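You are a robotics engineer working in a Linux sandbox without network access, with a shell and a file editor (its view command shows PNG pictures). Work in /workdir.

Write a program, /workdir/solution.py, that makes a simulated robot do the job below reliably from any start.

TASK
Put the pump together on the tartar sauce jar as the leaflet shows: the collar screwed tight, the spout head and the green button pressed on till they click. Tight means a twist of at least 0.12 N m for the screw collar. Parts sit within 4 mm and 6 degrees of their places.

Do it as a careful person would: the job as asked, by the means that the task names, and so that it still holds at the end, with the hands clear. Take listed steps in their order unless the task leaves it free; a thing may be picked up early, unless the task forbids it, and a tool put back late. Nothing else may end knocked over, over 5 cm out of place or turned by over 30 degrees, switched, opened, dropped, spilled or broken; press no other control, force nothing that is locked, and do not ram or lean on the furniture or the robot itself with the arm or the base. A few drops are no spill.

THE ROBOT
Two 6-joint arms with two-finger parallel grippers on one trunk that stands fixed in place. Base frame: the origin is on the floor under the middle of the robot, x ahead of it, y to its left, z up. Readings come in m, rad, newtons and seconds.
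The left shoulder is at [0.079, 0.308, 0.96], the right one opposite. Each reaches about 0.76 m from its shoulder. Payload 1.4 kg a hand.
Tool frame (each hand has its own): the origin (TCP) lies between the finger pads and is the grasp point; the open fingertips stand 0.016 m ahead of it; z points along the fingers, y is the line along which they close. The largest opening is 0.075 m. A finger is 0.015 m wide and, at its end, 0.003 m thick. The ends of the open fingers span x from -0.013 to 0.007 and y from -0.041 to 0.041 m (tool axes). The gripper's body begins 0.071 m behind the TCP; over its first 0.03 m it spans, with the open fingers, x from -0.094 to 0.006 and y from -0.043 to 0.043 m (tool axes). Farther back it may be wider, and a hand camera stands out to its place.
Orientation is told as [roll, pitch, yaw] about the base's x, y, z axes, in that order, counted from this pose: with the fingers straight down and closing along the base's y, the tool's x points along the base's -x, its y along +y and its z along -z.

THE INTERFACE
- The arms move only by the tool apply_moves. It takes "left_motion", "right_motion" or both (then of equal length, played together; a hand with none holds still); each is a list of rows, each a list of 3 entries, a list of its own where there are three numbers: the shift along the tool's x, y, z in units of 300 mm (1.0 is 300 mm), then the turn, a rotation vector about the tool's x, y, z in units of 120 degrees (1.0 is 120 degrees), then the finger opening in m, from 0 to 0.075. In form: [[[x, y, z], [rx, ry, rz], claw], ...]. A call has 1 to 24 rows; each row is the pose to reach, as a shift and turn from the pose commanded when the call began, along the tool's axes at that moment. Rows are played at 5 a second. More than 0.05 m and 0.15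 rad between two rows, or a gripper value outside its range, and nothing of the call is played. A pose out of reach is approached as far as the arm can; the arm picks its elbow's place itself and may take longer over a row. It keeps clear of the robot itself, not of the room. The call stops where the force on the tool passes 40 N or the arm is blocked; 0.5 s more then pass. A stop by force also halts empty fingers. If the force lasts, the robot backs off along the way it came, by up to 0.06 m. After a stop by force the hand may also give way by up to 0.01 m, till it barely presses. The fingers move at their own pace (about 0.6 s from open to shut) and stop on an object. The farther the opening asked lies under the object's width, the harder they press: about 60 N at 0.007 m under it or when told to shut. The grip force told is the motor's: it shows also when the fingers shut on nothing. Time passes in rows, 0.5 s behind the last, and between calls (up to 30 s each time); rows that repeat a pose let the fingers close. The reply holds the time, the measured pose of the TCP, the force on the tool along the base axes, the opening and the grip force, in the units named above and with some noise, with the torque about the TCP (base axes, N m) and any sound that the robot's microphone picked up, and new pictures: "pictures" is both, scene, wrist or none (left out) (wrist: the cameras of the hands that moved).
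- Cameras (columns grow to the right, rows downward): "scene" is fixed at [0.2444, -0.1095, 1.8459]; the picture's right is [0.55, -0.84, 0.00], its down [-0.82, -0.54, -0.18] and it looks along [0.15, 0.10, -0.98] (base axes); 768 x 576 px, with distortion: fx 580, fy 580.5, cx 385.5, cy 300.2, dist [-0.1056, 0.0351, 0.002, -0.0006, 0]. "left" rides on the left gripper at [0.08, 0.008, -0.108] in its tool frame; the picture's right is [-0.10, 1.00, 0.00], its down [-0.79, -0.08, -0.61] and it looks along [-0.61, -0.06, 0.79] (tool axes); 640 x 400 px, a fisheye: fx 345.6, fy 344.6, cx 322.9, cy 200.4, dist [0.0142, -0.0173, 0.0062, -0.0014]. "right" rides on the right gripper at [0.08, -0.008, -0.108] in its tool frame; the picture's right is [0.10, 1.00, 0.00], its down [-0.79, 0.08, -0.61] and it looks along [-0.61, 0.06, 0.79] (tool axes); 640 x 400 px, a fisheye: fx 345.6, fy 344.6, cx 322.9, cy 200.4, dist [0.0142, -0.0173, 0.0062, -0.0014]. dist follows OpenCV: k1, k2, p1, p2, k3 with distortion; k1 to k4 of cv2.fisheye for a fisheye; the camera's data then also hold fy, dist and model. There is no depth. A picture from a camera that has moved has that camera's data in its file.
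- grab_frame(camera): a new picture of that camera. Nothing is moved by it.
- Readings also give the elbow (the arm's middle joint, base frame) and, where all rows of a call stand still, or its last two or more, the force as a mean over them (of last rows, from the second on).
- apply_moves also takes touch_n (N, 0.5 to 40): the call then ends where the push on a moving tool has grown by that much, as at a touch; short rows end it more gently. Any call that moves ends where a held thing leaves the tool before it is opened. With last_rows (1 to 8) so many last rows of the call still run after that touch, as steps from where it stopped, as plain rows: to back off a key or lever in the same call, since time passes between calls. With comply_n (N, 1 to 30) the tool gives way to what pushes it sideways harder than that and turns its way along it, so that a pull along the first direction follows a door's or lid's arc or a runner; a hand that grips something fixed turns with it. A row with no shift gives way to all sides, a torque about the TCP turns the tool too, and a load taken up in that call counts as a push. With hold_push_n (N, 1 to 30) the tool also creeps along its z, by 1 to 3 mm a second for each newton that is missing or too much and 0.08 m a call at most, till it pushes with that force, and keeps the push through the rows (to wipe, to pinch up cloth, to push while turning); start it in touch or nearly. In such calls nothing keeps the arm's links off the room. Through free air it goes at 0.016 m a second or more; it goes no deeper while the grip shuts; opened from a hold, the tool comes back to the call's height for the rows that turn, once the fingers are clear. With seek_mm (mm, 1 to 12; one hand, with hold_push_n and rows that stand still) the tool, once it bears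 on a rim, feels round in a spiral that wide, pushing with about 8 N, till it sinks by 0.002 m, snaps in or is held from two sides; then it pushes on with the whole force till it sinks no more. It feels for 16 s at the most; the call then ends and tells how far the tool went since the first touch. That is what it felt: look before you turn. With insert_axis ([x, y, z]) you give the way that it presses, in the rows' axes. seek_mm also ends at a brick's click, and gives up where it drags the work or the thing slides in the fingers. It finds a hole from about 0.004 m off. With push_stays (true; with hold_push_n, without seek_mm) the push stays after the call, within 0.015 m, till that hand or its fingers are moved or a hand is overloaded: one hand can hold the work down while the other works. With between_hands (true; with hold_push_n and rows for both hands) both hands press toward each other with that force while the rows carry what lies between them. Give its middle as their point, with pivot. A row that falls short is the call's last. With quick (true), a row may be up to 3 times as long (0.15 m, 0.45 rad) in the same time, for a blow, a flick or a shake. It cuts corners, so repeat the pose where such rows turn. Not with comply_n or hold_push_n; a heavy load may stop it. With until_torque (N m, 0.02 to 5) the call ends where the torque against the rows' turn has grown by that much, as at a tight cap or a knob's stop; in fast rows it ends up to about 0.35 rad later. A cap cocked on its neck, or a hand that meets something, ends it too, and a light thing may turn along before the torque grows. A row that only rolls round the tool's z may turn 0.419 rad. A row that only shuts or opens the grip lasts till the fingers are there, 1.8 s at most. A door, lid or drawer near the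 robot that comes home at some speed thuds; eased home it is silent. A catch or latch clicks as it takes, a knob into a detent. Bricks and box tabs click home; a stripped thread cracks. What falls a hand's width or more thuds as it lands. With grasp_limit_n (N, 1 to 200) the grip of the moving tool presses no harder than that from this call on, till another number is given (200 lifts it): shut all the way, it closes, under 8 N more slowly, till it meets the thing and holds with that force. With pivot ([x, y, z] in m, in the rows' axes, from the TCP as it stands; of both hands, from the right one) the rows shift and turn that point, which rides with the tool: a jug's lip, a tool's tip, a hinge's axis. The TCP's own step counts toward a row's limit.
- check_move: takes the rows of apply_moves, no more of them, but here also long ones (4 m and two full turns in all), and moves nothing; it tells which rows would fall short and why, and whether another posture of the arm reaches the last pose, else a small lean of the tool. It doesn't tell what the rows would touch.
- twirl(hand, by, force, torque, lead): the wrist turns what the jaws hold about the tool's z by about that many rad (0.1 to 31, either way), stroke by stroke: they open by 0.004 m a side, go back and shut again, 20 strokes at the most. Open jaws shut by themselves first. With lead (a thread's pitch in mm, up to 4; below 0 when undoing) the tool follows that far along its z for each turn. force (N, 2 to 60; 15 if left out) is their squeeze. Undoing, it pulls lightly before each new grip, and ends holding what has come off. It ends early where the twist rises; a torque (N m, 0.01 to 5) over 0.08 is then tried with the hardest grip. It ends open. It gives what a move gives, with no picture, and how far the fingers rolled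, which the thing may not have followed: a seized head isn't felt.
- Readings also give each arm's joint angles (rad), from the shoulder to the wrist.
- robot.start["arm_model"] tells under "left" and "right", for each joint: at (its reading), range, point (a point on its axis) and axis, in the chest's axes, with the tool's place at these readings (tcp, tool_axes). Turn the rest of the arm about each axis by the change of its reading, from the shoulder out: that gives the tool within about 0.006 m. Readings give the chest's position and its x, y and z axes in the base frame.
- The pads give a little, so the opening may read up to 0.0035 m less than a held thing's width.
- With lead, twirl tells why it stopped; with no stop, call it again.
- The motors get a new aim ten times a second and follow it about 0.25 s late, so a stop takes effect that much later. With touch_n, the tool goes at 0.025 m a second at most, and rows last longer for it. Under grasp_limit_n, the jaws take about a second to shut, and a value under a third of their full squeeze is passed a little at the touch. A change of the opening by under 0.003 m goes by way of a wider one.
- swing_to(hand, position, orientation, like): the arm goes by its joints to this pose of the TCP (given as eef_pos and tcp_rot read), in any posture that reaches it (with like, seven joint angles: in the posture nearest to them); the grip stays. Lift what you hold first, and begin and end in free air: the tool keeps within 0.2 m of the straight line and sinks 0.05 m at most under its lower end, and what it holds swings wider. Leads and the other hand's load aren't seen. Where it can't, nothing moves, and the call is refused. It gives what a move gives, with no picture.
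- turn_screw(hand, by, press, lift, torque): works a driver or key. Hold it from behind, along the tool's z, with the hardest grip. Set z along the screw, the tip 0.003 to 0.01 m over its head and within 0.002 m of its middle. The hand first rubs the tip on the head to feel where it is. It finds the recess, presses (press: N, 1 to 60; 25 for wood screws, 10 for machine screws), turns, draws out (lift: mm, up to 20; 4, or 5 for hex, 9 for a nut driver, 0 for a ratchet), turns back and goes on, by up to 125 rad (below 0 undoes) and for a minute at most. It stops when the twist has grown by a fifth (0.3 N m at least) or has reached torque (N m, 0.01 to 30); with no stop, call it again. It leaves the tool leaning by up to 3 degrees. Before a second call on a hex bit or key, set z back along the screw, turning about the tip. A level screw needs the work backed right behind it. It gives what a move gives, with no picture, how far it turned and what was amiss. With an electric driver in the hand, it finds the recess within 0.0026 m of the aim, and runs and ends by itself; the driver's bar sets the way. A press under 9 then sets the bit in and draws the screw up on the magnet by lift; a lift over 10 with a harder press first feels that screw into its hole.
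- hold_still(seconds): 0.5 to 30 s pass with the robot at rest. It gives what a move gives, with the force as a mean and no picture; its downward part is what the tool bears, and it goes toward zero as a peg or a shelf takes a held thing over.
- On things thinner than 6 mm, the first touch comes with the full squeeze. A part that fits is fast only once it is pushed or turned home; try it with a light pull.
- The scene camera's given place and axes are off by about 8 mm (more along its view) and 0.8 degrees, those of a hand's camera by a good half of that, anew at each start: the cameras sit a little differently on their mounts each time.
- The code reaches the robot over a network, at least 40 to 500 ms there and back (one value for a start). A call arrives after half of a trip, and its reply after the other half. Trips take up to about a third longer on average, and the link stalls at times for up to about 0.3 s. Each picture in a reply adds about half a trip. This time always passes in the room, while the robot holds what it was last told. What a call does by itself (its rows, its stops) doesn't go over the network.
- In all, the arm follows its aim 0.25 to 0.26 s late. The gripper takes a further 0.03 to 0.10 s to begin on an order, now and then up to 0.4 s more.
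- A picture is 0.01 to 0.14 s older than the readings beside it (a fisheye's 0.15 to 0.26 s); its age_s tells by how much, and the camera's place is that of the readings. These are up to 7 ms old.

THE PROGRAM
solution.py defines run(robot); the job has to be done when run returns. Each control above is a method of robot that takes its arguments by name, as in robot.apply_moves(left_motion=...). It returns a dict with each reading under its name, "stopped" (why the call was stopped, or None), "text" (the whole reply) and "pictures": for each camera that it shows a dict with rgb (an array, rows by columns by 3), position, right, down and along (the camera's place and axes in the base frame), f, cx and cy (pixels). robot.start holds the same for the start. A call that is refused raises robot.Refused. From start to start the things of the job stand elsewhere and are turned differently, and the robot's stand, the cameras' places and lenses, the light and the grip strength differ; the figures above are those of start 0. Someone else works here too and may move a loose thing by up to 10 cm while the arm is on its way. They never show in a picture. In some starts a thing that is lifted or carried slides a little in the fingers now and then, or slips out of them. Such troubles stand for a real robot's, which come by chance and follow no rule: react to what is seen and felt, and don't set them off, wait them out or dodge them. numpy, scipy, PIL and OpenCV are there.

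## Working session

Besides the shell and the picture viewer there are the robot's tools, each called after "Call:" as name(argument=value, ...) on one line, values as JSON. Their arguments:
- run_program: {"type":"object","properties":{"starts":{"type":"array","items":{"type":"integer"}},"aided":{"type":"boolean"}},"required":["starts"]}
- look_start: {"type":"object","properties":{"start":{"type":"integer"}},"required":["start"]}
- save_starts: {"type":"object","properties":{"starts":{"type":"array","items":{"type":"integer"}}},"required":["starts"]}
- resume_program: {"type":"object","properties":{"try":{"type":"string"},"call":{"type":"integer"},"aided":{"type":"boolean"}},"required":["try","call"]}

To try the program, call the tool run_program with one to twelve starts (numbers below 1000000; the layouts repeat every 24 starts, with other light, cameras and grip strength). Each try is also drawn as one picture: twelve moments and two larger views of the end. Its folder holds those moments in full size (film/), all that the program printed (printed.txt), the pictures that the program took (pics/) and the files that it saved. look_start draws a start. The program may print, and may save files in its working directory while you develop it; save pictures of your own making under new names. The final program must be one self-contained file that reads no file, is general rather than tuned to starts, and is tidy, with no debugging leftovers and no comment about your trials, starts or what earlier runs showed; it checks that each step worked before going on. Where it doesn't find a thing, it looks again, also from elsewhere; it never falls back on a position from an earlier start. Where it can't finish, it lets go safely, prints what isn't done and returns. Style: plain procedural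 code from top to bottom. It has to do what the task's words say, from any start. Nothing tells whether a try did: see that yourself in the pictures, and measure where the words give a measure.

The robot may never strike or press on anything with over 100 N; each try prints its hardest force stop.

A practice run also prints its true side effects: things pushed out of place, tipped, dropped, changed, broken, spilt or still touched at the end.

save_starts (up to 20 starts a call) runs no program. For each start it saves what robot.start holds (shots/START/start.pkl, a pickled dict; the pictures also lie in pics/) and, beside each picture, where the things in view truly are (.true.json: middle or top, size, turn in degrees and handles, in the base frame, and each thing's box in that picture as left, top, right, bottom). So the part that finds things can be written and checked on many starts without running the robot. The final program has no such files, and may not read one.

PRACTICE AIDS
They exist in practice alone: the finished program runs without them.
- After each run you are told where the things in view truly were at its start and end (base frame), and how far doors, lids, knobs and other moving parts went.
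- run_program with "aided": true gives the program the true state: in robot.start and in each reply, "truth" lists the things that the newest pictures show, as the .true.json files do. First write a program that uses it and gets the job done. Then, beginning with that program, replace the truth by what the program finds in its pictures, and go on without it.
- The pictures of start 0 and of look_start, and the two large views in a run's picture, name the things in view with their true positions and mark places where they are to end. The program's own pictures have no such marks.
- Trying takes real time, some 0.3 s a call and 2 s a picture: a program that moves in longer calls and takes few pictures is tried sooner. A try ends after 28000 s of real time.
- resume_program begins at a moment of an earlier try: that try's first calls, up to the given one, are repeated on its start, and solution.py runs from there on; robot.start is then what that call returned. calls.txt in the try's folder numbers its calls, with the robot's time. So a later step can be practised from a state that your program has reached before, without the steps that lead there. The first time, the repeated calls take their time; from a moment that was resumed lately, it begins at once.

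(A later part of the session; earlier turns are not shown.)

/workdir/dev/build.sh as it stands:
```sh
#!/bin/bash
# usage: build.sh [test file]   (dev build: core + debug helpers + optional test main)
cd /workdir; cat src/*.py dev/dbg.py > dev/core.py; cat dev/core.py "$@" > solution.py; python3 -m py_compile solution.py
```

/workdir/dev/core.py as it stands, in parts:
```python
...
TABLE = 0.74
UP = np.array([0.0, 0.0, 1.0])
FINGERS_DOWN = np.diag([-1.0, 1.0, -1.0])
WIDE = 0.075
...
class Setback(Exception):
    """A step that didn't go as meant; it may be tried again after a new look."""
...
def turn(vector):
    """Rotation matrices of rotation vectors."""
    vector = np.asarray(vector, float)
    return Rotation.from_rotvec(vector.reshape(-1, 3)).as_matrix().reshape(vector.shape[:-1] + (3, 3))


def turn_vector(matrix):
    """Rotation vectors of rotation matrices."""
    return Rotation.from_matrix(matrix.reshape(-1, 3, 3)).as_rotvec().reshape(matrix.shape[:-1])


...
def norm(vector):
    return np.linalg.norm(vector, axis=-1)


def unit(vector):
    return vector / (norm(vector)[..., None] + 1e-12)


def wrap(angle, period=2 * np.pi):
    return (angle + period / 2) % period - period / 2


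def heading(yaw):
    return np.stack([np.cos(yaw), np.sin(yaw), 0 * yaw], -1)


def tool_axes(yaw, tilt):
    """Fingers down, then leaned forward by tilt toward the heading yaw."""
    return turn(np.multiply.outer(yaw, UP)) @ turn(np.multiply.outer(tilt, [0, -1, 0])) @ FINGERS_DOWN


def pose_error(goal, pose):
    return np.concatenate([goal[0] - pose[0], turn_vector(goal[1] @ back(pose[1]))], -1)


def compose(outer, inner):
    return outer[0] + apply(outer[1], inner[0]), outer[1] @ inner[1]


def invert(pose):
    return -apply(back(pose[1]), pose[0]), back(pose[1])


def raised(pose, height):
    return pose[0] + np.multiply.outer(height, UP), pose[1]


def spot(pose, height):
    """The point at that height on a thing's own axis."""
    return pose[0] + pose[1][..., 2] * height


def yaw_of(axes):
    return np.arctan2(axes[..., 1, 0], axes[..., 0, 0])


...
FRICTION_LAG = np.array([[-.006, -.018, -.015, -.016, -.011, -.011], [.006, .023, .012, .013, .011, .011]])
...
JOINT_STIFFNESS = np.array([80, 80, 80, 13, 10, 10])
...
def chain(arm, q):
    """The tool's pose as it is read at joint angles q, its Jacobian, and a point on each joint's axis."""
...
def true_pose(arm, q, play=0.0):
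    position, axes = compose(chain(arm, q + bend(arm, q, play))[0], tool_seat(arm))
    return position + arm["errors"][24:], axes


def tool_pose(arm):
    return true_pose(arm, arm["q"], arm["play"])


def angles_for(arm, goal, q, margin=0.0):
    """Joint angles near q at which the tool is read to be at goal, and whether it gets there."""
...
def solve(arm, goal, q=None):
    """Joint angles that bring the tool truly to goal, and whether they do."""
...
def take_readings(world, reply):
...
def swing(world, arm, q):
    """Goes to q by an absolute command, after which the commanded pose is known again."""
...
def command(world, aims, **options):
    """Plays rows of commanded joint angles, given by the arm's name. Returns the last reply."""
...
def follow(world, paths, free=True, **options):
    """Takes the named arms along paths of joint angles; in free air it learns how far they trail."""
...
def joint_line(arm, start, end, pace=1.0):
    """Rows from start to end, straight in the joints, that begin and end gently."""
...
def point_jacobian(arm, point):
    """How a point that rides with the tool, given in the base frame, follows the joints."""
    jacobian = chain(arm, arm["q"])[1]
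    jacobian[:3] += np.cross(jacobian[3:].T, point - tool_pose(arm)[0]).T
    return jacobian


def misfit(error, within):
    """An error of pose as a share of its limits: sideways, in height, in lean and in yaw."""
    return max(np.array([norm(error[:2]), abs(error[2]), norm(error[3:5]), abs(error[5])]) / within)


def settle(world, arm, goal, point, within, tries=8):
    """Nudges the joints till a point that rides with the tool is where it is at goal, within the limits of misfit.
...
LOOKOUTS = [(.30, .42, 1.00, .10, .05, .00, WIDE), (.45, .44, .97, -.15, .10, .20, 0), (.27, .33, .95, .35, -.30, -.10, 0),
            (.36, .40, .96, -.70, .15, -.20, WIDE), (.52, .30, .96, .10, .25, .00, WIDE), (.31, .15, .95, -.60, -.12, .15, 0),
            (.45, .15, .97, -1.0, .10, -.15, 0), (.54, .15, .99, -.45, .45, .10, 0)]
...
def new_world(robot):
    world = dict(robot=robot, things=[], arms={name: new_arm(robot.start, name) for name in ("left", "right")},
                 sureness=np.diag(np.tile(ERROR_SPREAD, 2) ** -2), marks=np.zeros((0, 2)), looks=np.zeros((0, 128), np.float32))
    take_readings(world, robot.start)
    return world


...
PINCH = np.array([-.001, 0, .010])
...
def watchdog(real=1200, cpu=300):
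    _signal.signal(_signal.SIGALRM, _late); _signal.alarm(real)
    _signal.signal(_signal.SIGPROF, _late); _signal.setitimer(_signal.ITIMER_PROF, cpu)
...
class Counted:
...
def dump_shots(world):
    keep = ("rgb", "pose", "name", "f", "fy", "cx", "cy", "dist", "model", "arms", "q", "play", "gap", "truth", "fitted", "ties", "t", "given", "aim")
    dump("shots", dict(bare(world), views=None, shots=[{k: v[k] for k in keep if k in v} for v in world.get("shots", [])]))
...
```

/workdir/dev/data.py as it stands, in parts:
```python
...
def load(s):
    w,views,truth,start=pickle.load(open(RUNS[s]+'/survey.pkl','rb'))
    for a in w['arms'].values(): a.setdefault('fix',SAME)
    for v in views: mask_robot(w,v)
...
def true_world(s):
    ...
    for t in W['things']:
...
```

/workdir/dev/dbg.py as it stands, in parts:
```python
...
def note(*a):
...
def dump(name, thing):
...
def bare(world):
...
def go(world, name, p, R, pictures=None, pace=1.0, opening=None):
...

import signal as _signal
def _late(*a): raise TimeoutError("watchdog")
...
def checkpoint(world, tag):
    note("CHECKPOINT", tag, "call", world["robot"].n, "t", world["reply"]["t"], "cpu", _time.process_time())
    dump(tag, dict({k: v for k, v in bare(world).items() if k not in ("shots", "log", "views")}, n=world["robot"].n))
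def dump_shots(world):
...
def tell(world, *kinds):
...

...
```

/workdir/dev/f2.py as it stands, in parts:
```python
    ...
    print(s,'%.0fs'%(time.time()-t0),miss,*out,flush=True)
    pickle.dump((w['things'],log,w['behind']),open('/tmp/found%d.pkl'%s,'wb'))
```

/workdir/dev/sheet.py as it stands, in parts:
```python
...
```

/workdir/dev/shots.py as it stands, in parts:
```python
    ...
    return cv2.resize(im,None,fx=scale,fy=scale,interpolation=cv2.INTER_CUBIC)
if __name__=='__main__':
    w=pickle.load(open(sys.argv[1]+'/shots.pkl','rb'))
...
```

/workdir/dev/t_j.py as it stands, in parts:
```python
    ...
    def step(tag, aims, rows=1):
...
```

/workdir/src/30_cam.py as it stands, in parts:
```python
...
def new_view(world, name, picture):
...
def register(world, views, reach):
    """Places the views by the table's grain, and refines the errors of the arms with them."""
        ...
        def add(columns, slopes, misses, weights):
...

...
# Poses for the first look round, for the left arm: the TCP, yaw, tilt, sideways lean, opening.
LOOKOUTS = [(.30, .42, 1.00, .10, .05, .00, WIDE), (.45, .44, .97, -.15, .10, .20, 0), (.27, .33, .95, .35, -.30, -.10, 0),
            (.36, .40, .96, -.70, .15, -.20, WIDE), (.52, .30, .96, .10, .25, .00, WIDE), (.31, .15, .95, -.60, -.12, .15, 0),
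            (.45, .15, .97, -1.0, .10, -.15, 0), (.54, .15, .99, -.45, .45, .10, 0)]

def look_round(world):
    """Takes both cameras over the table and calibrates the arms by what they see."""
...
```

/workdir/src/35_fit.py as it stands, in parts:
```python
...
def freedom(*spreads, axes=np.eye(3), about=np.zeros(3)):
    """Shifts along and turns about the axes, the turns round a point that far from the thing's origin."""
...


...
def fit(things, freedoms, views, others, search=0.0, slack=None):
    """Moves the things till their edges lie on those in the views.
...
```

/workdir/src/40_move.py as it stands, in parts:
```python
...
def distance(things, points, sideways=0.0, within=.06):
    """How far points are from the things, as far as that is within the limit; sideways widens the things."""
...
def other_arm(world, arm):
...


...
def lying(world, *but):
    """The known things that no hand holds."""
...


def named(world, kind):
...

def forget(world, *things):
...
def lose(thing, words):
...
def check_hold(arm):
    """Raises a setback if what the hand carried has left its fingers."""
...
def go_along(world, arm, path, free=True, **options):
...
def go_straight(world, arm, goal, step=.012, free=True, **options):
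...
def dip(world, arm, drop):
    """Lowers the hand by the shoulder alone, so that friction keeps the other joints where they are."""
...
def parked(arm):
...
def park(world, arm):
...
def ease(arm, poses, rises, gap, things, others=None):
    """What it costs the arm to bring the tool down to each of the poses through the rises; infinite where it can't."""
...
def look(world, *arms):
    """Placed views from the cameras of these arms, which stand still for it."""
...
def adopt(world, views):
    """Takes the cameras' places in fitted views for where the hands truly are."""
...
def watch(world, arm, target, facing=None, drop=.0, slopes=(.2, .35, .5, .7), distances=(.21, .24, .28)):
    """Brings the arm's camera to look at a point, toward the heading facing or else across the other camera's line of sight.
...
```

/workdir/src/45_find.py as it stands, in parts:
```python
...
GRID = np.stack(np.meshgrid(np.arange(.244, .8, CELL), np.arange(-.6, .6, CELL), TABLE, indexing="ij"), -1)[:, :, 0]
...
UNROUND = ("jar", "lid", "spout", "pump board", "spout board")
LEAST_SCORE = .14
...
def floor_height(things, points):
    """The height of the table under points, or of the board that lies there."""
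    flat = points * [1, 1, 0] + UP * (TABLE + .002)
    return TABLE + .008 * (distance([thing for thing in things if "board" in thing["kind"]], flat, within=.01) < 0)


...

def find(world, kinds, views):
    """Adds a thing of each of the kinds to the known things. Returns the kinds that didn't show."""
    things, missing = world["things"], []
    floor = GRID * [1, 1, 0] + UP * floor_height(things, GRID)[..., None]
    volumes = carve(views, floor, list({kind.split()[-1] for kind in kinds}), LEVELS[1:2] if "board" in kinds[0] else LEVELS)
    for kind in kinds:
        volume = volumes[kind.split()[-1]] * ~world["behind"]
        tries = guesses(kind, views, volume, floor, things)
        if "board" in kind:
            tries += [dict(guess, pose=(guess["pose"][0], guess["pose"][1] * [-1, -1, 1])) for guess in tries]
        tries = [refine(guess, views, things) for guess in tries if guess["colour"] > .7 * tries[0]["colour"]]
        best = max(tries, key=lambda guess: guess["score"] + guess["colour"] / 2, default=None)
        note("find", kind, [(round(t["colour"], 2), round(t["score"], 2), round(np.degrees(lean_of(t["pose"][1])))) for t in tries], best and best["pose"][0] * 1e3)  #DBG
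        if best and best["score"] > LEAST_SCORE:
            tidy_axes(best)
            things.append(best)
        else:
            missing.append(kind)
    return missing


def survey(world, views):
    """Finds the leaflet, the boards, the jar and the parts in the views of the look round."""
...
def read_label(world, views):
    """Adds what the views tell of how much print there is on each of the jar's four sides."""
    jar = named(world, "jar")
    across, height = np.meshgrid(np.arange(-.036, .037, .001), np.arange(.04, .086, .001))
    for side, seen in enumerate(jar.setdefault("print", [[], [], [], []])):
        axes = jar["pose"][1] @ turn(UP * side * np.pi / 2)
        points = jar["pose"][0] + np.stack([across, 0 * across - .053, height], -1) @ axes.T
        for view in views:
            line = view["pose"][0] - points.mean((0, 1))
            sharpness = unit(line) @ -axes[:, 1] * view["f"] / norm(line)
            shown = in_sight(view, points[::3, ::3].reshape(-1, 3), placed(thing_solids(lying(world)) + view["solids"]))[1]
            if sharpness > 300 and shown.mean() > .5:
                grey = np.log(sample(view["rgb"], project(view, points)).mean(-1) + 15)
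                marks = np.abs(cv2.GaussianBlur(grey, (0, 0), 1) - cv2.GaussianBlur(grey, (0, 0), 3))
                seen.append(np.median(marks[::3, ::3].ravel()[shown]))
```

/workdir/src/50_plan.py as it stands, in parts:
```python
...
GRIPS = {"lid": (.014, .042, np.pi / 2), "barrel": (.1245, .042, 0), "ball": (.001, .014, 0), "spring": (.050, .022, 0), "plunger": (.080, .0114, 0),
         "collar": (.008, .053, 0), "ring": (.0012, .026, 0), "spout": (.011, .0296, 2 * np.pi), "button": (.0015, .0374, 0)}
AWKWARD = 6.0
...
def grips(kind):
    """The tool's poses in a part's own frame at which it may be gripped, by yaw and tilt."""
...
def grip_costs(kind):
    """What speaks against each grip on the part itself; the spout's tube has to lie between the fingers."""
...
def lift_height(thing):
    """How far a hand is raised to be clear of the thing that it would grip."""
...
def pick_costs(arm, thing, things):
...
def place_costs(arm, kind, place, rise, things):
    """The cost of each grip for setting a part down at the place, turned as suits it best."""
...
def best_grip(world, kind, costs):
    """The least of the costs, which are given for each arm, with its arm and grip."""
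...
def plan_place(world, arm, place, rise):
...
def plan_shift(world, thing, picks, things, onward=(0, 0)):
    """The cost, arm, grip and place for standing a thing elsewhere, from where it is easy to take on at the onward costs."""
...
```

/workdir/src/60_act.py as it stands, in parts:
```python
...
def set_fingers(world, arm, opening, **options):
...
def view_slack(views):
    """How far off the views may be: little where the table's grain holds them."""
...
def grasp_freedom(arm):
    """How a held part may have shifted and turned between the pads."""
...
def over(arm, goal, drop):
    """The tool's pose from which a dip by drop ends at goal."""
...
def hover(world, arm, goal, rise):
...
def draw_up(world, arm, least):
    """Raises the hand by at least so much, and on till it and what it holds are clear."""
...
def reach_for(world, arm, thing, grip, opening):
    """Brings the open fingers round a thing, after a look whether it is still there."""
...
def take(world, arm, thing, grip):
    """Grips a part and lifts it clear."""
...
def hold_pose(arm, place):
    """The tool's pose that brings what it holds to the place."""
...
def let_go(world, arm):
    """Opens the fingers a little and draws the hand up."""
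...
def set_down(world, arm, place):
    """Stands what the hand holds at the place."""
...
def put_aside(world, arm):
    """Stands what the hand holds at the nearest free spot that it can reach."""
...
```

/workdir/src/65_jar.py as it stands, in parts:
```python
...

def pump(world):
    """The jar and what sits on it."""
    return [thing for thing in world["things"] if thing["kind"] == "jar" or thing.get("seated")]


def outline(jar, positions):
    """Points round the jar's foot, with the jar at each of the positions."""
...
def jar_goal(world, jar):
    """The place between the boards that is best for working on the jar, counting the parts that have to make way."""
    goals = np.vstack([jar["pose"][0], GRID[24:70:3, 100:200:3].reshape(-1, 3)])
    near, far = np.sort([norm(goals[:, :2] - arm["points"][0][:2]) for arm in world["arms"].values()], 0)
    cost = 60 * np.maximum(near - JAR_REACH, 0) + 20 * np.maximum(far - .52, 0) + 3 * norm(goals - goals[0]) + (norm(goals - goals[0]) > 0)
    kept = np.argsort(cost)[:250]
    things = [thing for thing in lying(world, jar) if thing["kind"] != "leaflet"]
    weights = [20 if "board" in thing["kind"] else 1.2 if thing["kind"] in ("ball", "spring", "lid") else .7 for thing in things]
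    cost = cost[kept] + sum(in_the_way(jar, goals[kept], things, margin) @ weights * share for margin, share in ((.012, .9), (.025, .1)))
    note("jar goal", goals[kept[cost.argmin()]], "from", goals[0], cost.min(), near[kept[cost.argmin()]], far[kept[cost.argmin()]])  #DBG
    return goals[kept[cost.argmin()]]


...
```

```bash
cd /workdir; cat > src/55_search.py <<'EOF'
# ---------------------------------------------------------------- looking again

SEARCH_SPOTS = [(.42, .25), (.42, -.25), (.45, 0), (.6, .15), (.6, -.15), (.42, .45), (.42, -.45)]


def pump(world):
    """The jar and what sits on it."""
    return [thing for thing in world["things"] if thing["kind"] == "jar" or thing.get("seated")]


def carry(things, before, after):
    """Moves things along with one that went from before to after."""
    for thing in things:
        thing["pose"] = compose(compose(after, invert(before)), thing["pose"])


def views_of(world, target):
    """Views of a point from above: some from each empty hand that can get near, and the scene camera's."""
    views = []
    for arm in sorted(world["arms"].values(), key=parked):
        toward = np.arctan2(*(target - arm["points"][0])[1::-1])
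        for aside in () if arm["held"] else (-.9, .9):
            before = arm["q"]
            if watch(world, arm, target, toward + aside, slopes=(.9, .7, 1.1), distances=(.26, .3, .36)) and (aside < 0 or norm(arm["q"] - before) > .1):
                views += look(world, arm)
        park(world, arm)
    views.append(new_view(world, "scene", world["robot"].grab_frame(camera="scene")["pictures"]["scene"]))
    register(world, views[-1:], .015)
    return views


def find_pump(world, views):
    """Finds the jar anew by the lid that sits on it. Tells whether it did."""
    parts, jar, lid = pump(world), named(world, "jar"), named(world, "lid")
    forget(world, *parts)
    found = not find(world, ["lid"], views, lid["pose"][0][2] - TABLE)
    if found:
        position, axes = world["things"].pop()["pose"]
        turned = wrap(yaw_of(axes) - yaw_of(lid["pose"][1]), np.pi / 2)
        carry(parts, lid["pose"], (np.r_[position[:2], lid["pose"][0][2]], turn(turned * UP) @ lid["pose"][1]))
        jar.update(lost=False, print=[[], [], [], []])
    world["things"] += parts
    return found


def locate(world, kind):
    """A thing of the kind that isn't set in yet. If it is lost it is looked for, first where it was and then all over the table."""
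    known = sorted([thing for thing in world["things"] if thing["kind"] == kind and not thing.get("seated")], key=lambda thing: not thing.get("lost"))
    if known and not known[0].get("lost"):
        return known[0]
    views, covered = [], kind == "jar" and len(pump(world)) > 1
    for x, y in [thing["pose"][0][:2] for thing in known[:1]] + SEARCH_SPOTS:
        views += views_of(world, np.array([x, y, TABLE + (.17 if kind == "jar" else .05)]))
        if not covered:
            forget(world, *known[:1])
        if find_pump(world, views) if covered else not find(world, [kind], views):
            read_label(world, views)
            return named(world, "jar") if covered else world["things"][-1]
    raise Setback(f"the {kind} can't be found")

EOF
cat > src/70_mount.py <<'EOF'
# ---------------------------------------------------------------- setting parts in

# For each part: what it goes on or into, the height of the mouth there, how high up the part it meets that,
# how high over the table it is let go, and how far off it may be sideways.
MOUNTS = {"lid": ("jar", .124, 0, .1175, .001), "barrel": ("lid", .0343, 0, .032, .0015), "ball": ("barrel", .134, 0, .168, .002),
          "spring": ("barrel", .134, 0, .123, .0009), "plunger": ("barrel", .134, 0, .127, .0008), "collar": ("plunger", .1043, .022, .150, .0005),
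          "ring": ("plunger", .1043, 0, .172, .0005), "spout": ("plunger", .1043, 0, .221, .0006), "button": ("spout", .0385, 0, .251, .0006)}
# How loosely each part sits: sideways, in height, in lean and in yaw.
LOOSENESS = {"jar": (.0007, .0003, .001, .004), "lid": (.0007, .0004, .002, .005), "barrel": (.0005, .0004, .004, 0), "plunger": (.0005, .001, .03, 0),
             "collar": (.0005, .001, .01, 0), "ring": (.0005, .001, .02, 0), "spout": (.0007, .0007, .02, .03), "button": (.0007, .0007, .02, 0)}
PRINTED = .02


def label_side(world):
    """Which of the jar's sides bears the label; sides that haven't shown yet are looked at."""
    jar = named(world, "jar")
    for tries in range(9):
        prints = np.array([np.median(seen) if seen else np.nan for seen in jar["print"]])
        unseen = np.flatnonzero(np.isnan(prints))
        if (prints > PRINTED).any() or not len(unseen):
            return np.nanargmax(prints)
        if len(unseen) == 1:
            return unseen[0]
        outward = yaw_of(jar["pose"][1]) + (unseen[tries // 2 % len(unseen)] - 1) * np.pi / 2
        arm = list(world["arms"].values())[tries % 2]
        park(world, other_arm(world, arm))
        if watch(world, arm, spot(jar["pose"], .07) + heading(outward) * .06, outward + np.pi, slopes=(.6, .4, .8), distances=(.18, .22, .28)):
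            read_label(world, look(world, arm))
    raise Setback("the jar's label can't be seen")


def seat_pose(world, kind):
    """Where a part is to be when it is let go."""
    jar, parts = named(world, "jar"), pump(world)
    axis = jar if kind == "lid" else named(world, "lid" if kind == "barrel" else "barrel")
    height = MOUNTS[kind][3] + .0106 * sum(kind == thing["kind"] == "ring" for thing in parts)
    yaw = yaw_of(jar["pose"][1]) + (label_side(world) * np.pi / 2 if kind == "spout" else 0)
    return np.r_[spot(axis["pose"], .12 * (axis["kind"] == "barrel"))[:2], TABLE + height], turn(yaw * UP)


def mouth_pose(world, thing):
    """Where a part is when it just meets what it goes on or into, turned as near to its present yaw as it may be."""
    base, height, lead = MOUNTS[thing["kind"]][:3]
    yaw, period = yaw_of(thing["pose"][1]), GRIPS[thing["kind"]][2]
    if period:
        yaw += wrap(yaw_of(seat_pose(world, thing["kind"])[1]) - yaw, period)
    return spot(named(world, base)["pose"], height) - UP * lead, turn(yaw * UP)


def rise_for(world, thing):
    """How far over its seat a part is clear of the pump."""
    return mouth_pose(world, thing)[0][2] + MOUNTS[thing["kind"]][2] + .022 - seat_pose(world, thing["kind"])[0][2]


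def fetch(world, thing):
    """Has a hand take a part so that it can set it in; where no grip is good for both, the part is first stood elsewhere."""
    kind, arms, things = thing["kind"], list(world["arms"].values()), lying(world, thing)
    onward = [place_costs(arm, kind, seat_pose(world, kind), rise_for(world, thing), things) for arm in arms]
    for shifts in range(3):
        picks = [pick_costs(arm, thing, things) for arm in arms]
        cost, arm, grip = best_grip(world, kind, np.add(picks, onward))
        shift = plan_shift(world, thing, picks, things, onward) if cost > AWKWARD and shifts < 2 else (np.inf,)
        note("FETCH", kind, cost, arm["name"], "shift", shift[0])  #DBG
        if not shift[0] < cost - 1:
            break
        take(world, shift[1], thing, shift[2])
        set_down(world, shift[1], shift[3])
    if not np.isfinite(cost):
        raise Setback(f"there is no way to take the {kind} to its place")
    take(world, arm, thing, grip)
    return arm


def measure(world, arm, thing, looseness, anew):
    """Fits a part and the pump to new views from both hands; anew, it reckons with the pump having shifted."""
    views, parts = look(world, arm, other_arm(world, arm)), [other for other in pump(world) if other is not thing]
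    freedoms = [freedom(*np.repeat(LOOSENESS[other["kind"]], (2, 1, 2, 1))) * (1 if anew else .25) for other in parts]
    before = [t["pose"] for t in [thing] + parts + views]  #DBG
    fit([thing] + parts, [looseness] + freedoms, views, lying(world, thing, *parts), .007 * anew, [slack * (1 if anew else .6) for slack in view_slack(views)])
    adopt(world, views)
    if arm["held"]:
        thing["grasp"] = compose(invert(tool_pose(arm)), thing["pose"])
    note("measure", *[f'{t.get("kind", t.get("name"))} {t.get("score", 0):.2f}/{t.get("seen", 0)} {pose_error(t["pose"], b) * 1e3}' for t, b in zip([thing] + parts + views, before)])  #DBG
    for view in views: view["fitted"] = [dict(t) for t in world["things"]]  #DBG
    tell(world)  #DBG
    if np.average([other["score"] for other in parts], weights=[other["seen"] + 1 for other in parts]) < LEAST_SCORE:
        lose(named(world, "jar"), "the jar isn't where it was")
    if anew:
        read_label(world, views)


def line_up(world, arm):
    """Brings the held part to where a short dip takes it into the mouth. Returns its height over that."""
    thing = arm["held"]
    kind, marker = thing["kind"], (UP * MOUNTS[thing["kind"]][2], np.eye(3))
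    within = np.array([MOUNTS[kind][4], .002, .03, .02 if GRIPS[kind][2] else .3])
    for count in range(7):
        measure(world, arm, thing, grasp_freedom(arm) * (kind != "ball"), count == 0)
        mouth = mouth_pose(world, thing)
        height = thing["pose"][0][2] - mouth[0][2]
        goal = over(arm, hold_pose(arm, mouth), np.clip(height, .0035, .0055))
        error = pose_error(compose(compose(goal, thing["grasp"]), marker), compose(thing["pose"], marker))
        note("line up", kind, count, error * 1e3, "height", height * 1e3)  #DBG
        if misfit(error, within) < 1 + .1 * count or count == 6:
            return height
        if height > .012:
            go_straight(world, arm, over(arm, hold_pose(arm, mouth), .008), .008)
        settle(world, arm, goal, compose(thing["grasp"], marker)[0], within * .8)


def enter(world, arm):
    """Takes the held part over the pump and dips it in; where it comes to rest on a rim, it is lifted and lined up again."""
    thing, watcher = arm["held"], other_arm(world, arm)
    kind, rise = thing["kind"], rise_for(world, thing)
    hover(world, arm, hold_pose(arm, plan_place(world, arm, seat_pose(world, kind), rise)), rise)
    if not watch(world, watcher, mouth_pose(world, thing)[0] + UP * .005, drop=rise + .01):
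        raise Setback("the other hand's camera has no view of the work")
    for _ in range(4):
        height = line_up(world, arm)
        mouth = mouth_pose(world, thing)
        probe = min(mouth[0][2] - seat_pose(world, kind)[0][2], .012)
        if kind == "ball":
            return
        dip(world, arm, height + probe + .002)
        note("dipped", kind, pose_error(thing["pose"], mouth) * 1e3, "F", arm["force"])  #DBG
        if kind in ("spout", "button"): measure(world, arm, thing, grasp_freedom(arm), False); return  #DBG
        if mouth[0][2] - thing["pose"][0][2] > .55 * probe:
            return
        measure(world, arm, thing, grasp_freedom(arm), False)  #DBG
        go_straight(world, arm, hold_pose(arm, raised(mouth, .007)), .004, free=False)
    raise Setback(f"the {kind} doesn't go in")


def lower(world, arm):
    """Slides the held part down to its seat."""
    thing = arm["held"]
    seat = seat_pose(world, thing["kind"])[0], mouth_pose(world, thing)[1]
    if thing["pose"][0][2] - seat[0][2] > .008:
        go_straight(world, arm, hold_pose(arm, raised(seat, .003)), .005, free=False)
        note("lowered", thing["kind"], pose_error(thing["pose"], seat) * 1e3, "F", arm["force"])  #DBG
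        if thing["kind"] != "spring":
            dip(world, arm, np.clip(thing["pose"][0][2] - seat[0][2], 0, .01) + .004)
        note("touched", thing["kind"], pose_error(thing["pose"], seat) * 1e3, "F", arm["force"])  #DBG


def press(world, arm):
    """Presses the held part straight down, harder and harder till it clicks. Tells whether it did."""
    thing, start, clicked = arm["held"], tool_pose(arm), False
    for force in (4, 8, 13, 18, 23, 28, 33):
        q = solve(arm, raised(start, tool_pose(arm)[0][2] - start[0][2]), arm["q"])[0]
        aim = q - force * point_jacobian(arm, thing["pose"][0])[2] / JOINT_STIFFNESS
        reply = command(world, {arm["name"]: [(arm["aim"] + aim) / 2, aim, aim]})
        note("  press", force, pose_error(tool_pose(arm), start) * 1e3, "F", arm["force"], reply[arm["name"] + "_ft_torque"], arm["gap"])  #DBG
        clicked = "click" in reply["text"]
        if clicked or reply["stopped"]:
            break
    command(world, {arm["name"]: list(np.linspace(arm["aim"], arm["q"], 4)[1:])})
    note("  unloaded", pose_error(tool_pose(arm), start) * 1e3, "F", arm["force"])  #DBG
    return clicked


def check_seat(world, arm, thing):
    """Looks whether a part that has been let go sits as it should."""
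    kind = thing["kind"]
    measure(world, arm, thing, freedom(.001, .001, .003, .03, .03, .03 * (kind in UNROUND)), True)
    error = pose_error(thing["pose"], (seat_pose(world, kind)[0], mouth_pose(world, thing)[1]))
    note("SEAT", kind, thing["score"], error * 1e3, "height", (thing["pose"][0][2] - TABLE) * 1e3)  #DBG
    thing["seated"] = True


def mount(world, kind):
    """Sets a part of the kind in."""
    locate(world, "jar")
    arm = fetch(world, locate(world, kind))
    thing = arm["held"]
    checkpoint(world, kind + "_taken")  #DBG
    enter(world, arm)
    checkpoint(world, kind + "_entered")  #DBG
    if kind in ("spout", "button"):
        set_fingers(world, arm, 0, grasp_limit_n=60)
        note("PRESSED", kind, press(world, arm))  #DBG
    else:
        lower(world, arm)
    if kind in ("ball", "spring"):
        forget(world, thing)
    let_go(world, arm)
    if kind not in ("ball", "spring"):
        check_seat(world, arm, thing)
    else: look(world, arm, other_arm(world, arm)); tell(world, kind)  #DBG


def tighten(world):
    """Screws the collar on, stroke by stroke, till the twist tells that it is tight."""
    collar, arms = named(world, "collar"), list(world["arms"].values())
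    collar["pose"] = collar["pose"][0], np.eye(3)
    costs = [ease(arm, compose(collar["pose"], grips("collar")), (0, .02), WIDE - .004, lying(world)) + grip_costs("collar") for arm in arms]
    above = [ease(arm, compose(collar["pose"], grips("collar")), (lift_height(collar),), WIDE, lying(world)) for arm in arms]
    cost, arm, grip = best_grip(world, "collar", np.max([np.roll(costs, steps, 1) for steps in range(7)], 0) + .3 * np.array(above))
    if not np.isfinite(cost):
        raise Setback("the collar can't be reached to turn it")
    park(world, other_arm(world, arm))
    reach_for(world, arm, collar, grip, WIDE)
    axis, turns = collar["pose"][0], np.linspace(0, -np.pi / 2, 16)[1:]
    start = compose((axis, np.eye(3)), grip)
    for stroke in range(16):
        set_fingers(world, arm, 0, grasp_limit_n=15)
        if not .045 < arm["gap"] < .056:
            raise Setback("the fingers missed the collar")
        held = tool_pose(arm)
        poses = compose((axis + UP * .003 * turns[:, None] / 2 / np.pi - UP * .001, turn(turns[:, None] * UP)), (held[0] - axis, held[1]))
        reply = follow(world, {arm["name"]: list(solve(arm, poses)[0])}, free=False, until_torque=.2, **({"pictures": "wrist"} if stroke % 2 else {}))  #DBG
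        turned = -turn_vector(tool_pose(arm)[1] @ held[1].T)[2]
        note("stroke", stroke, turned, "from", pose_error(held, start) * 1e3, "end", pose_error(tool_pose(arm), (poses[0][-1], poses[1][-1])) * 1e3, "F", arm["force"], reply[arm["name"] + "_ft_torque"], arm["gap"])  #DBG
        tell(world, "collar", "jar", "lid", "plunger")  #DBG
        set_fingers(world, arm, WIDE)
        if reply["stopped"] and turned < .5:
            break
        start = raised(start, -.003 * turned / 2 / np.pi)
        go_along(world, arm, joint_line(arm, arm["q"], solve(arm, compose((axis, turn(-turned / 2 * UP)), (start[0] - axis, start[1])))[0])[:-1]
                 + joint_line(arm, solve(arm, compose((axis, turn(-turned / 2 * UP)), (start[0] - axis, start[1])))[0], solve(arm, start)[0]))
    draw_up(world, arm, .05)

EOF
cat > src/80_run.py <<'EOF'
# ---------------------------------------------------------------- the job

def look_over(world):
    """Calibrates the arms and finds everything on the table."""
    scene = new_view(world, "scene", world["robot"].start["pictures"]["scene"])
    for arm in world["arms"].values():
        swing(world, arm, solve(arm, (np.array([.3, .42 * arm["side"], 1.0]), tool_axes(0., .1)))[0])
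    views = look_round(world)
    register(world, [scene], .01)
    survey(world, views + [scene])
    if any(thing["kind"] == "jar" for thing in world["things"]):
        read_label(world, views + [scene])


def recover(world):
    """Gets back to where a step can begin: the hands clear and empty, and all things' places known."""
    for arm in world["arms"].values():
        set_fingers(world, arm, arm["opening"] if arm["held"] else max(arm["opening"], min(arm["gap"] + .016, WIDE)))
        check_hold(arm)
        if not parked(arm):
            draw_up(world, arm, .04)
    for kind in [thing["kind"] for thing in world["things"] if thing.get("lost")]:
        locate(world, kind)
    for arm in world["arms"].values():
        if arm["held"]:
            put_aside(world, arm)


def persist(world, step, *arguments):
    """Does a step, and after a setback does it again."""
    for attempt in range(6):
        try:
            if attempt:
                recover(world)
            return step(world, *arguments)
        except (Setback, world["robot"].Refused) as trouble:
            print(f"Setback: {trouble}.")
            note("SETBACK", trouble)  #DBG
    raise Setback("it went wrong each time")

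EOF
python3 - <<'EOF'
s=open('/workdir/src/65_jar.py').read()
s=s.replace('''def pump(world):
    """The jar and what sits on it."""
    return [thing for thing in world["things"] if thing["kind"] == "jar" or thing.get("seated")]


''','')
open('/workdir/src/65_jar.py','w').write(s)
s=open('/workdir/src/45_find.py').read()
s=s.replace('''def find(world, kinds, views):
    """Adds a thing of each of the kinds to the known things. Returns the kinds that didn't show."""''','''def find(world, kinds, views, height=None):
    """Adds a thing of each of the kinds to the known things, on the floor or at a height. Returns the kinds that didn't show."""''')
s=s.replace('''    floor = GRID * [1, 1, 0] + UP * floor_height(things, GRID)[..., None]
''','''    floor = GRID + UP * height if height else GRID * [1, 1, 0] + UP * floor_height(things, GRID)[..., None]
''')
s=s.replace('''    """The height of the table under points, or of the board that lies there."""
    flat = points * [1, 1, 0] + UP * (TABLE + .002)
    return TABLE + .008 * (distance([thing for thing in things if "board" in thing["kind"]], flat, within=.01) < 0)
''','''    """The height of the table under points, or of the board that lies there, or of the lid on the jar."""
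    flat, boards = points * [1, 1, 0] + UP * TABLE, [thing for thing in things if "board" in thing["kind"]]
    lids = [thing for thing in things if thing["kind"] == "lid" and thing.get("seated")]
    return TABLE + .008 * (distance(boards, flat + UP * .002, within=.01) < 0) + .1275 * (distance(lids, flat + UP * .126, within=.01) < 0)
''')
s=s.replace('''    jar = named(world, "jar")
    across,''','''    jar = named(world, "jar")
    across,''')
open('/workdir/src/45_find.py','w').write(s)
s=open('/workdir/src/30_cam.py').read()
s=s.replace('''LOOKOUTS = [(.30, .42, 1.00, .10, .05, .00, WIDE), (.45, .44, .97, -.15, .10, .20, 0), (.27, .33, .95, .35, -.30, -.10, 0),
            (.36, .40, .96, -.70, .15, -.20, WIDE), (.52, .30, .96, .10, .25, .00, WIDE), (.31, .15, .95, -.60, -.12, .15, 0),
            (.45, .15, .97, -1.0, .10, -.15, 0), (.54, .15, .99, -.45, .45, .10, 0)]''','''LOOKOUTS = [(.30, .42, 1.00, .10, .05, .00, WIDE), (.45, .44, .97, -.15, .10, .20, 0), (.50, .40, .93, -.50, .60, .00, 0),
            (.27, .33, .95, .35, -.30, -.10, 0), (.36, .40, .96, -.70, .15, -.20, WIDE), (.52, .30, .96, .10, .25, .00, WIDE),
            (.31, .15, .95, -.60, -.12, .15, 0), (.40, -.04, .93, -.50, .50, .00, 0), (.45, .15, .97, -1.0, .10, -.15, 0),
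            (.54, .15, .99, -.45, .45, .10, 0)]''')
open('/workdir/src/30_cam.py','w').write(s)
EOF
cat dev/dbg.py | grep -n "^def " ; cat runs/014_start22/calls.txt | head -8; python3 - <<'EOF'
import pickle
st=pickle.load(open('/workdir/shots/0/start.pkl','rb'));print(st.keys());print(st['text'][:600])
EOF
```

```text
4:def note(*a):
10:def dump(name, thing):
12:def bare(world):
14:def resume(robot, path):
21:def go(world, name, p, R, pictures=None, pace=1.0, opening=None):
27:def line(world, name, p, R=None, step=.012, opening=None, free=True, **o):
35:def truth_of(r, name):
37:def min_tilt(arm, p, yaw, lift=.06):
40:def grip(world, name, opening, **o):
44:def snap(world, name, tag=None):
50:def cam_at(arm, eye, target):
55:def dev_pick(world, name, p, width, yaw=None, limit=30):
70:def dev_put(world, name, p, R, hi, opening):
77:def _late(*a): raise TimeoutError("watchdog")
78:def watchdog(real=1200, cpu=300):
91:def checkpoint(world, tag):
94:def dump_shots(world):
98:def tell(world, *kinds):
102:def heard(reply):
1 1.7 s swing_to
2 3.0 s swing_to
3 6.7 s apply_moves
4 9.1 s apply_moves
5 12.2 s apply_moves
6 15.7 s apply_moves
7 19.0 s apply_moves
8 22.4 s apply_moves
dict_keys(['stopped', 'text', 't', 'left_eef_pos', 'left_tcp_rot', 'left_force', 'left_ft_torque', 'left_gripper_width', 'left_gripper_force', 'left_joint angles', 'left_elbow', 'right_eef_pos', 'right_tcp_rot', 'right_force', 'right_ft_torque', 'right_gripper_width', 'right_gripper_force', 'right_joint angles', 'right_elbow', 'chest position', 'chest axes', 'pictures', 'arm_model'])
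t: 0.0
left_eef_pos: [0.2911, 0.4135, 0.9714]
left_tcp_rot: [0.003, 0.019, 0.011]
left_force: [-0.7, 0.5, -0.8]
left_ft_torque: [0.01, 0.02, 0.01]
left_gripper_width: 0.075
left_gripper_force: 0.1
left_joint angles: [-0.387, 0.112, 0.0, 1.745, 1.3, 1.581, -0.377]
left_elbow: [0.1039, 0.3205, 1.222]
right_eef_pos: [0.2224, -0.5023, 1.0028]
right_tcp_rot: [-0.005, 0.004, -0.009]
right_force: [0.7, -0.3, -0.8]
right_ft_torque: [0.0, 0.03, -0.02]
right_gripper_width: 0.0749
right_gripper_force: 0.0
right_joint angles: [-0.773, 0.066, 0.0, 1.667, 1.407, 1.576, -0.764]
right_elbow: [0.0869, -0.3279,
```

```bash
cd /workdir; sed -i 's/(.50, .40, .93, -.50, .60, .00, 0)/(.50, .40, .945, -.50, .60, .00, 0)/; s/(.40, -.04, .93, -.50, .50, .00, 0)/(.40, -.04, .945, -.50, .50, .00, 0)/' src/30_cam.py
python3 - <<'EOF'
s=open('/workdir/dev/dbg.py').read()
a=s.index("def go(world");b=s.index("import signal as _signal")
s=s[:a]+s[b:]
s=s.replace('''    note("CHECKPOINT", tag, "call", world["robot"].n, "t", world["reply"]["t"], "cpu", _time.process_time())
    dump(tag, dict({k: v for k, v in bare(world).items() if k not in ("shots", "log", "views")}, n=world["robot"].n))''','''    n = getattr(world["robot"], "n", 0)
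    note("CHECKPOINT", tag, "call", n, "t", world["reply"]["t"], "cpu", _time.process_time())
    if "/runs/" in _os.getcwd(): dump(f"cp{n}_{tag}", dict({k: v for k, v in bare(world).items() if k not in ("shots", "log", "views")}, n=n))''')
s=s.replace('''def tell(world, *kinds):
    r = world["reply"]
    note(''','''def tell(world, *kinds):
    r = world["reply"]
    if r.get("truth"): note(''')
open('/workdir/dev/dbg.py','w').write(s)
EOF
ls /tmp/found*.pkl 2>/dev/null | wc -l; dev/build.sh; mkdir -p dev/found; sed -i "s#/tmp/found%d.pkl#/workdir/dev/found/%d.pkl#" dev/f2.py; cd dev; (OMP_NUM_THREADS=1 OPENBLAS_NUM_THREADS=1 timeout 1200 python3 f2.py $(seq 0 23) > /tmp/f2.txt 2>&1 &) ; sleep 1; echo started
```

```text
24
started
```

```bash
cd /workdir/dev; cat > t_job.py <<'EOF'
ORDER = ["lid", "barrel", "ball", "spring", "plunger", "collar", "ring", "ring", "spout", "button"]
def job(world):
    persist(world, bring_jar); checkpoint(world, "jar")
    for kind in ORDER:
        persist(world, mount, kind); checkpoint(world, kind + "_done")
        if kind == "collar":
            persist(world, tighten); checkpoint(world, "tight")
            collar = named(world, "collar"); arm = [a for a in world["arms"].values() if not parked(a)][0]
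            watch(world, other_arm(world, arm), collar["pose"][0]); collar["pose"] = raised(collar["pose"], -.005); check_seat(world, arm, collar)
    for arm in world["arms"].values(): park(world, arm)
def run(robot):
    watchdog(4500, 1200)
    world = new_world(Counted(robot))
    try:
        look_over(world); checkpoint(world, "survey")
        job(world)
    except Setback as trouble:
        print("NOT DONE", trouble)
    finally:
        dump_shots(world)
EOF
cat > mock.py <<'EOF'
import sys,time,os,traceback
os.environ["OMP_NUM_THREADS"]=os.environ["OPENBLAS_NUM_THREADS"]="1"
from data import *
import core
exec(open('/workdir/dev/t_job.py').read(),core.__dict__)
GAP={'lid':.0426,'barrel':.0297,'collar':.0514,'plunger':.0107,'ring':.0249,'spring':.0211,'ball':.0123,'spout':.029,'button':.036,'jar':.002}
class Mock:
    Refused=KeyError
    def __init__(s,w):
        s.w=w;s.q={n:a['q'].copy() for n,a in w['arms'].items()};s.aim={n:a['aim'].copy() for n,a in w['arms'].items()};s.gap={n:WIDE for n in s.q};s.t=0;s.n=0;s.pics=0;s.rng=np.random.default_rng(0);s.twist=0;s.low=1
    def reply(s,stopped=None,text=''):
        r=dict(t=s.t,stopped=stopped,text=text,pictures={})
        for n,a in s.w['arms'].items():
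            p,R=chain(a,s.q[n])[0]
            r.update({n+'_eef_pos':p,n+'_tcp_rot':Rotation.from_matrix(R@FINGERS_DOWN).as_euler('xyz'),n+'_joint angles':np.insert(s.q[n],2,0),n+'_gripper_width':s.gap[n],n+'_force':np.zeros(3),n+'_ft_torque':np.zeros(3),n+'_gripper_force':0})
        return r
    def apply_moves(s,**k):
        s.n+=1;stopped=None;text=''
        for n,a in s.w['arms'].items():
            rows=k.get(n+'_motion')
            if not rows: continue
            assert len(rows)<=24
            base=chain(a,s.aim[n])[0];last=base
            for sh,tu,op in rows:
                P=compose(base,(np.array(sh)*.3,turn(np.array(tu)*np.radians(120))));e=pose_error(P,last);last=P
                assert norm(e[:3])<=.05 and norm(e[3:])<=.15 and 0<=op<=WIDE,(e,op)
                s.aim[n]=angles_for(a,P,s.aim[n])[0]
                s.q[n]=np.clip(s.q[n],s.aim[n]-FRICTION_LAG[1],s.aim[n]-FRICTION_LAG[0])
                if k.get('until_torque'):
                    s.twist+=.1
                    if s.twist>5: stopped='torque';s.aim[n]=s.q[n].copy();break
            if op==0:
                p=compose(true_pose(a,s.q[n]),(PINCH,np.eye(3)))[0]
                if s.gap[n]==a.get('_open',-1) or True:
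                    T=[t for t in s.w['things'] if t['kind'] in GAP]
                    t=a['held'] or (min(T,key=lambda t:distance([t],p)+ (0.004 if t.get('seated') and t['kind']!='collar' else 0)) if T else None)
                    s.gap[n]=GAP[t['kind']] if t and (a['held'] or distance([t],p)<.005) else 0
            else: s.gap[n]=op
            if a['held'] and a['held']['kind'] in('spout','button') and s.hard: text='click'
        if 'grasp_limit_n' in k: s.hard=k['grasp_limit_n']>50
        s.t+=.2*len(rows if rows else k.get('left_motion'))+.9
        return s.reply(stopped,text)
    hard=False
def run_layout(L,verbose):
    w,views,T=true_world(L);things,_,behind=pickle.load(open('/workdir/dev/found/%d.pkl'%L,'rb'))
    for t in things: t.pop('print',None)
    w['things']=things;w['behind']=behind;log=[]
    core.note=(lambda *a:print(*[round(float(x),4) if isinstance(x,(float,np.floating)) else x for x in a])) if verbose else lambda *a:log.append(a)
    for n,a in w['arms'].items():
        x,y,z,yaw,tilt,lean,_=LOOKOUTS[-1 if a['side']>0 else 0]
        a['q']=a['aim']=solve(a,(np.array([x,y*a['side'],z]),tool_axes(yaw*a['side'],tilt)))[0];a['held']=None;a['opening']=WIDE;a['lag']=FRICTION_LAG.copy()
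    m=w['robot']=Mock(w);take_readings(w,m.reply())
    REAL['read_label'](w,views)
    jar=named(w,'jar');tj=[t for t in T if t['kind']=='jar'][0];k=int(round(wrap(yaw_of(tj['pose'][1])-yaw_of(jar['pose'][1]))/np.pi*2))%4
    def look(world,*arms):
        m.pics+=len(arms);m.t+=1.1
        return [dict(name=a['name'],pose=compose(tool_pose(a),a['camera']),ties=50) for a in arms]
    def fit(things,*a,**k):
        for t in things: t.update(score=.5,seen=100)
    def read_label(world,views):
        jar=named(world,'jar')
        for side,seen in enumerate(jar.setdefault('print',[[],[],[],[]])):
            nrm=-(jar['pose'][1]@turn(UP*side*np.pi/2))[:,1]
            for v in views:
                line=v['pose'][0]-spot(jar['pose'],.06)-nrm*.053
                if unit(line)@nrm*345/norm(line)>400: seen.append(.04 if side==k else .01)
    def locate(world,kind):
        t=[t for t in world['things'] if t['kind']==kind and not t.get('seated')][0];t['lost']=False;return t
    core.look,core.fit,core.read_label,core.locate=look,fit,read_label,locate
    t0=time.process_time();ok='OK'
    try: core.job(w)
    except Setback as e: ok='FAIL %s'%e
    except Exception: ok='CRASH';traceback.print_exc()
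    print('L',L,ok,'sim %.0f calls %d pics %d cpu %.0f'%(m.t,m.n,m.pics,time.process_time()-t0))
    print('    goal',[(np.round(a[1][:2],2).tolist(),round(a[5],2),round(a[6],2)) for a in log if a[0]=='jar goal'][:1],'drags',[(a[1],round(float(a[3].min()),1)) for a in log if a[0]=='DRAG'],'clear',[(a[1],round(a[2],1)) for a in log if a[0]=='CLEAR'])
    print('    ',*['%s:%s%.1f%s'%(a[1],a[3][0],a[2],'>%.1f'%a[5] if np.isfinite(a[5]) else '') for a in log if a[0]=='FETCH'])
    bad=[round(float(a[4])*1e3) for a in log if a[0]=='travel' and a[4]<-.002]
    if bad: print('     spare',bad)
    sys.stdout.flush()
REAL=dict(read_label=core.read_label)
if __name__=='__main__':
    v='-v' in sys.argv
    for L in [int(a) for a in sys.argv[1:] if a!='-v']: run_layout(L,v)
EOF
sleep 45; cat /tmp/f2.txt; timeout 500 python3 mock.py 0 -v 2>&1 | cut -c1-200 | grep -v "^ *nudge\|^measure\|^sight\|^CHECK\|settled" | head -150
```

```text
0 22s 0 [(array([ 0.72, -0.01]), 1)] spout 0.46 d3.0 a2(0) y0
1 18s 0 [(array([ 0.74, -0.04]), 1)]
/workdir/dev/core.py:456: RuntimeWarning: divide by zero encountered in scalar divide
  outward = heading(np.arctan2(y, x) + side * np.arccos(min(part["radius"] / np.hypot(x, y), 1)))
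Traceback (most recent call last):
  File "/workdir/dev/mock.py", line 71, in run_layout
    try: core.job(w)
         ~~~~~~~~^^^
  File "<string>", line 3, in job
  File "/workdir/dev/core.py", line 2002, in persist
    return step(world, *arguments)
  File "/workdir/dev/core.py", line 1741, in bring_jar
    clear_way(world, jar, goal)
    ~~~~~~~~~^^^^^^^^^^^^^^^^^^
  File "/workdir/dev/core.py", line 1690, in clear_way
    take(world, arm, thing, grip)
    ~~~~^^^^^^^^^^^^^^^^^^^^^^^^^
  File "/workdir/dev/core.py", line 1592, in take
    reach_for(world, arm, thing, grip, opening)
    ~~~~~~~~~^^^^^^^^^^^^^^^^^^^^^^^^^^^^^^^^^^
  File "/workdir/dev/core.py", line 1573, in reach_for
    hover(world, arm, compose(before, grip), lift_height(thing))
    ~~~~~^^^^^^^^^^^^^^^^^^^^^^^^^^^^^^^^^^^^^^^^^^^^^^^^^^^^^^^
  File "/workdir/dev/core.py", line 1558, in hover
    travel(world, arm, solve(arm, raised(goal, rise), low)[0], low)
    ~~~~~~^^^^^^^^^^^^^^^^^^^^^^^^^^^^^^^^^^^^^^^^^^^^^^^^^^^^^^^^^
  File "/workdir/dev/core.py", line 1005, in travel
    path, spare = find_way(world, arm, goal)
                  ~~~~~~~~^^^^^^^^^^^^^^^^^^
  File "/workdir/dev/core.py", line 981, in find_way
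    vias.append([q, *solve(arm, (position + shifts, axes), np.tile(q, (len(shifts), 1)))[0], (q + high) / 2, high])
                     ~~~~~^^^^^^^^^^^^^^^^^^^^^^^^^^^^^^^^^^^^^^^^^^^^^^^^^^^^^^^^^^^^^^
  File "/workdir/dev/core.py", line 198, in solve
    bent, reached = angles_for(arm, compose((goal[0] - arm["errors"][24:], goal[1]), invert(tool_seat(arm))), q, .09)
                    ~~~~~~~~~~^^^^^^^^^^^^^^^^^^^^^^^^^^^^^^^^^^^^^^^^^^^^^^^^^^^^^^^^^^^^^^^^^^^^^^^^^^^^^^^^^^^^^^^
  File "/workdir/dev/core.py", line 179, in angles_for
    error, jacobian = pose_error((position[busy], axes[busy]), pose) * weights, jacobian * weights[:, None]
                                                  ~~~~^^^^^^
IndexError: index 1 is out of bounds for axis 0 with size 1
jar goal [ 0.36 -0.09  0.74] from [ 0.36 -0.09  0.74] 0.0 0.3669 0.4967
grip barrel [ inf 3.73] [165. -30.]
CLEAR barrel 3.7437 [0.35 0.05 0.75] [0.32 0.06 0.74]
L 0 CRASH sim 0 calls 0 pics 0 cpu 2
    goal [] drags [] clear []
    
```

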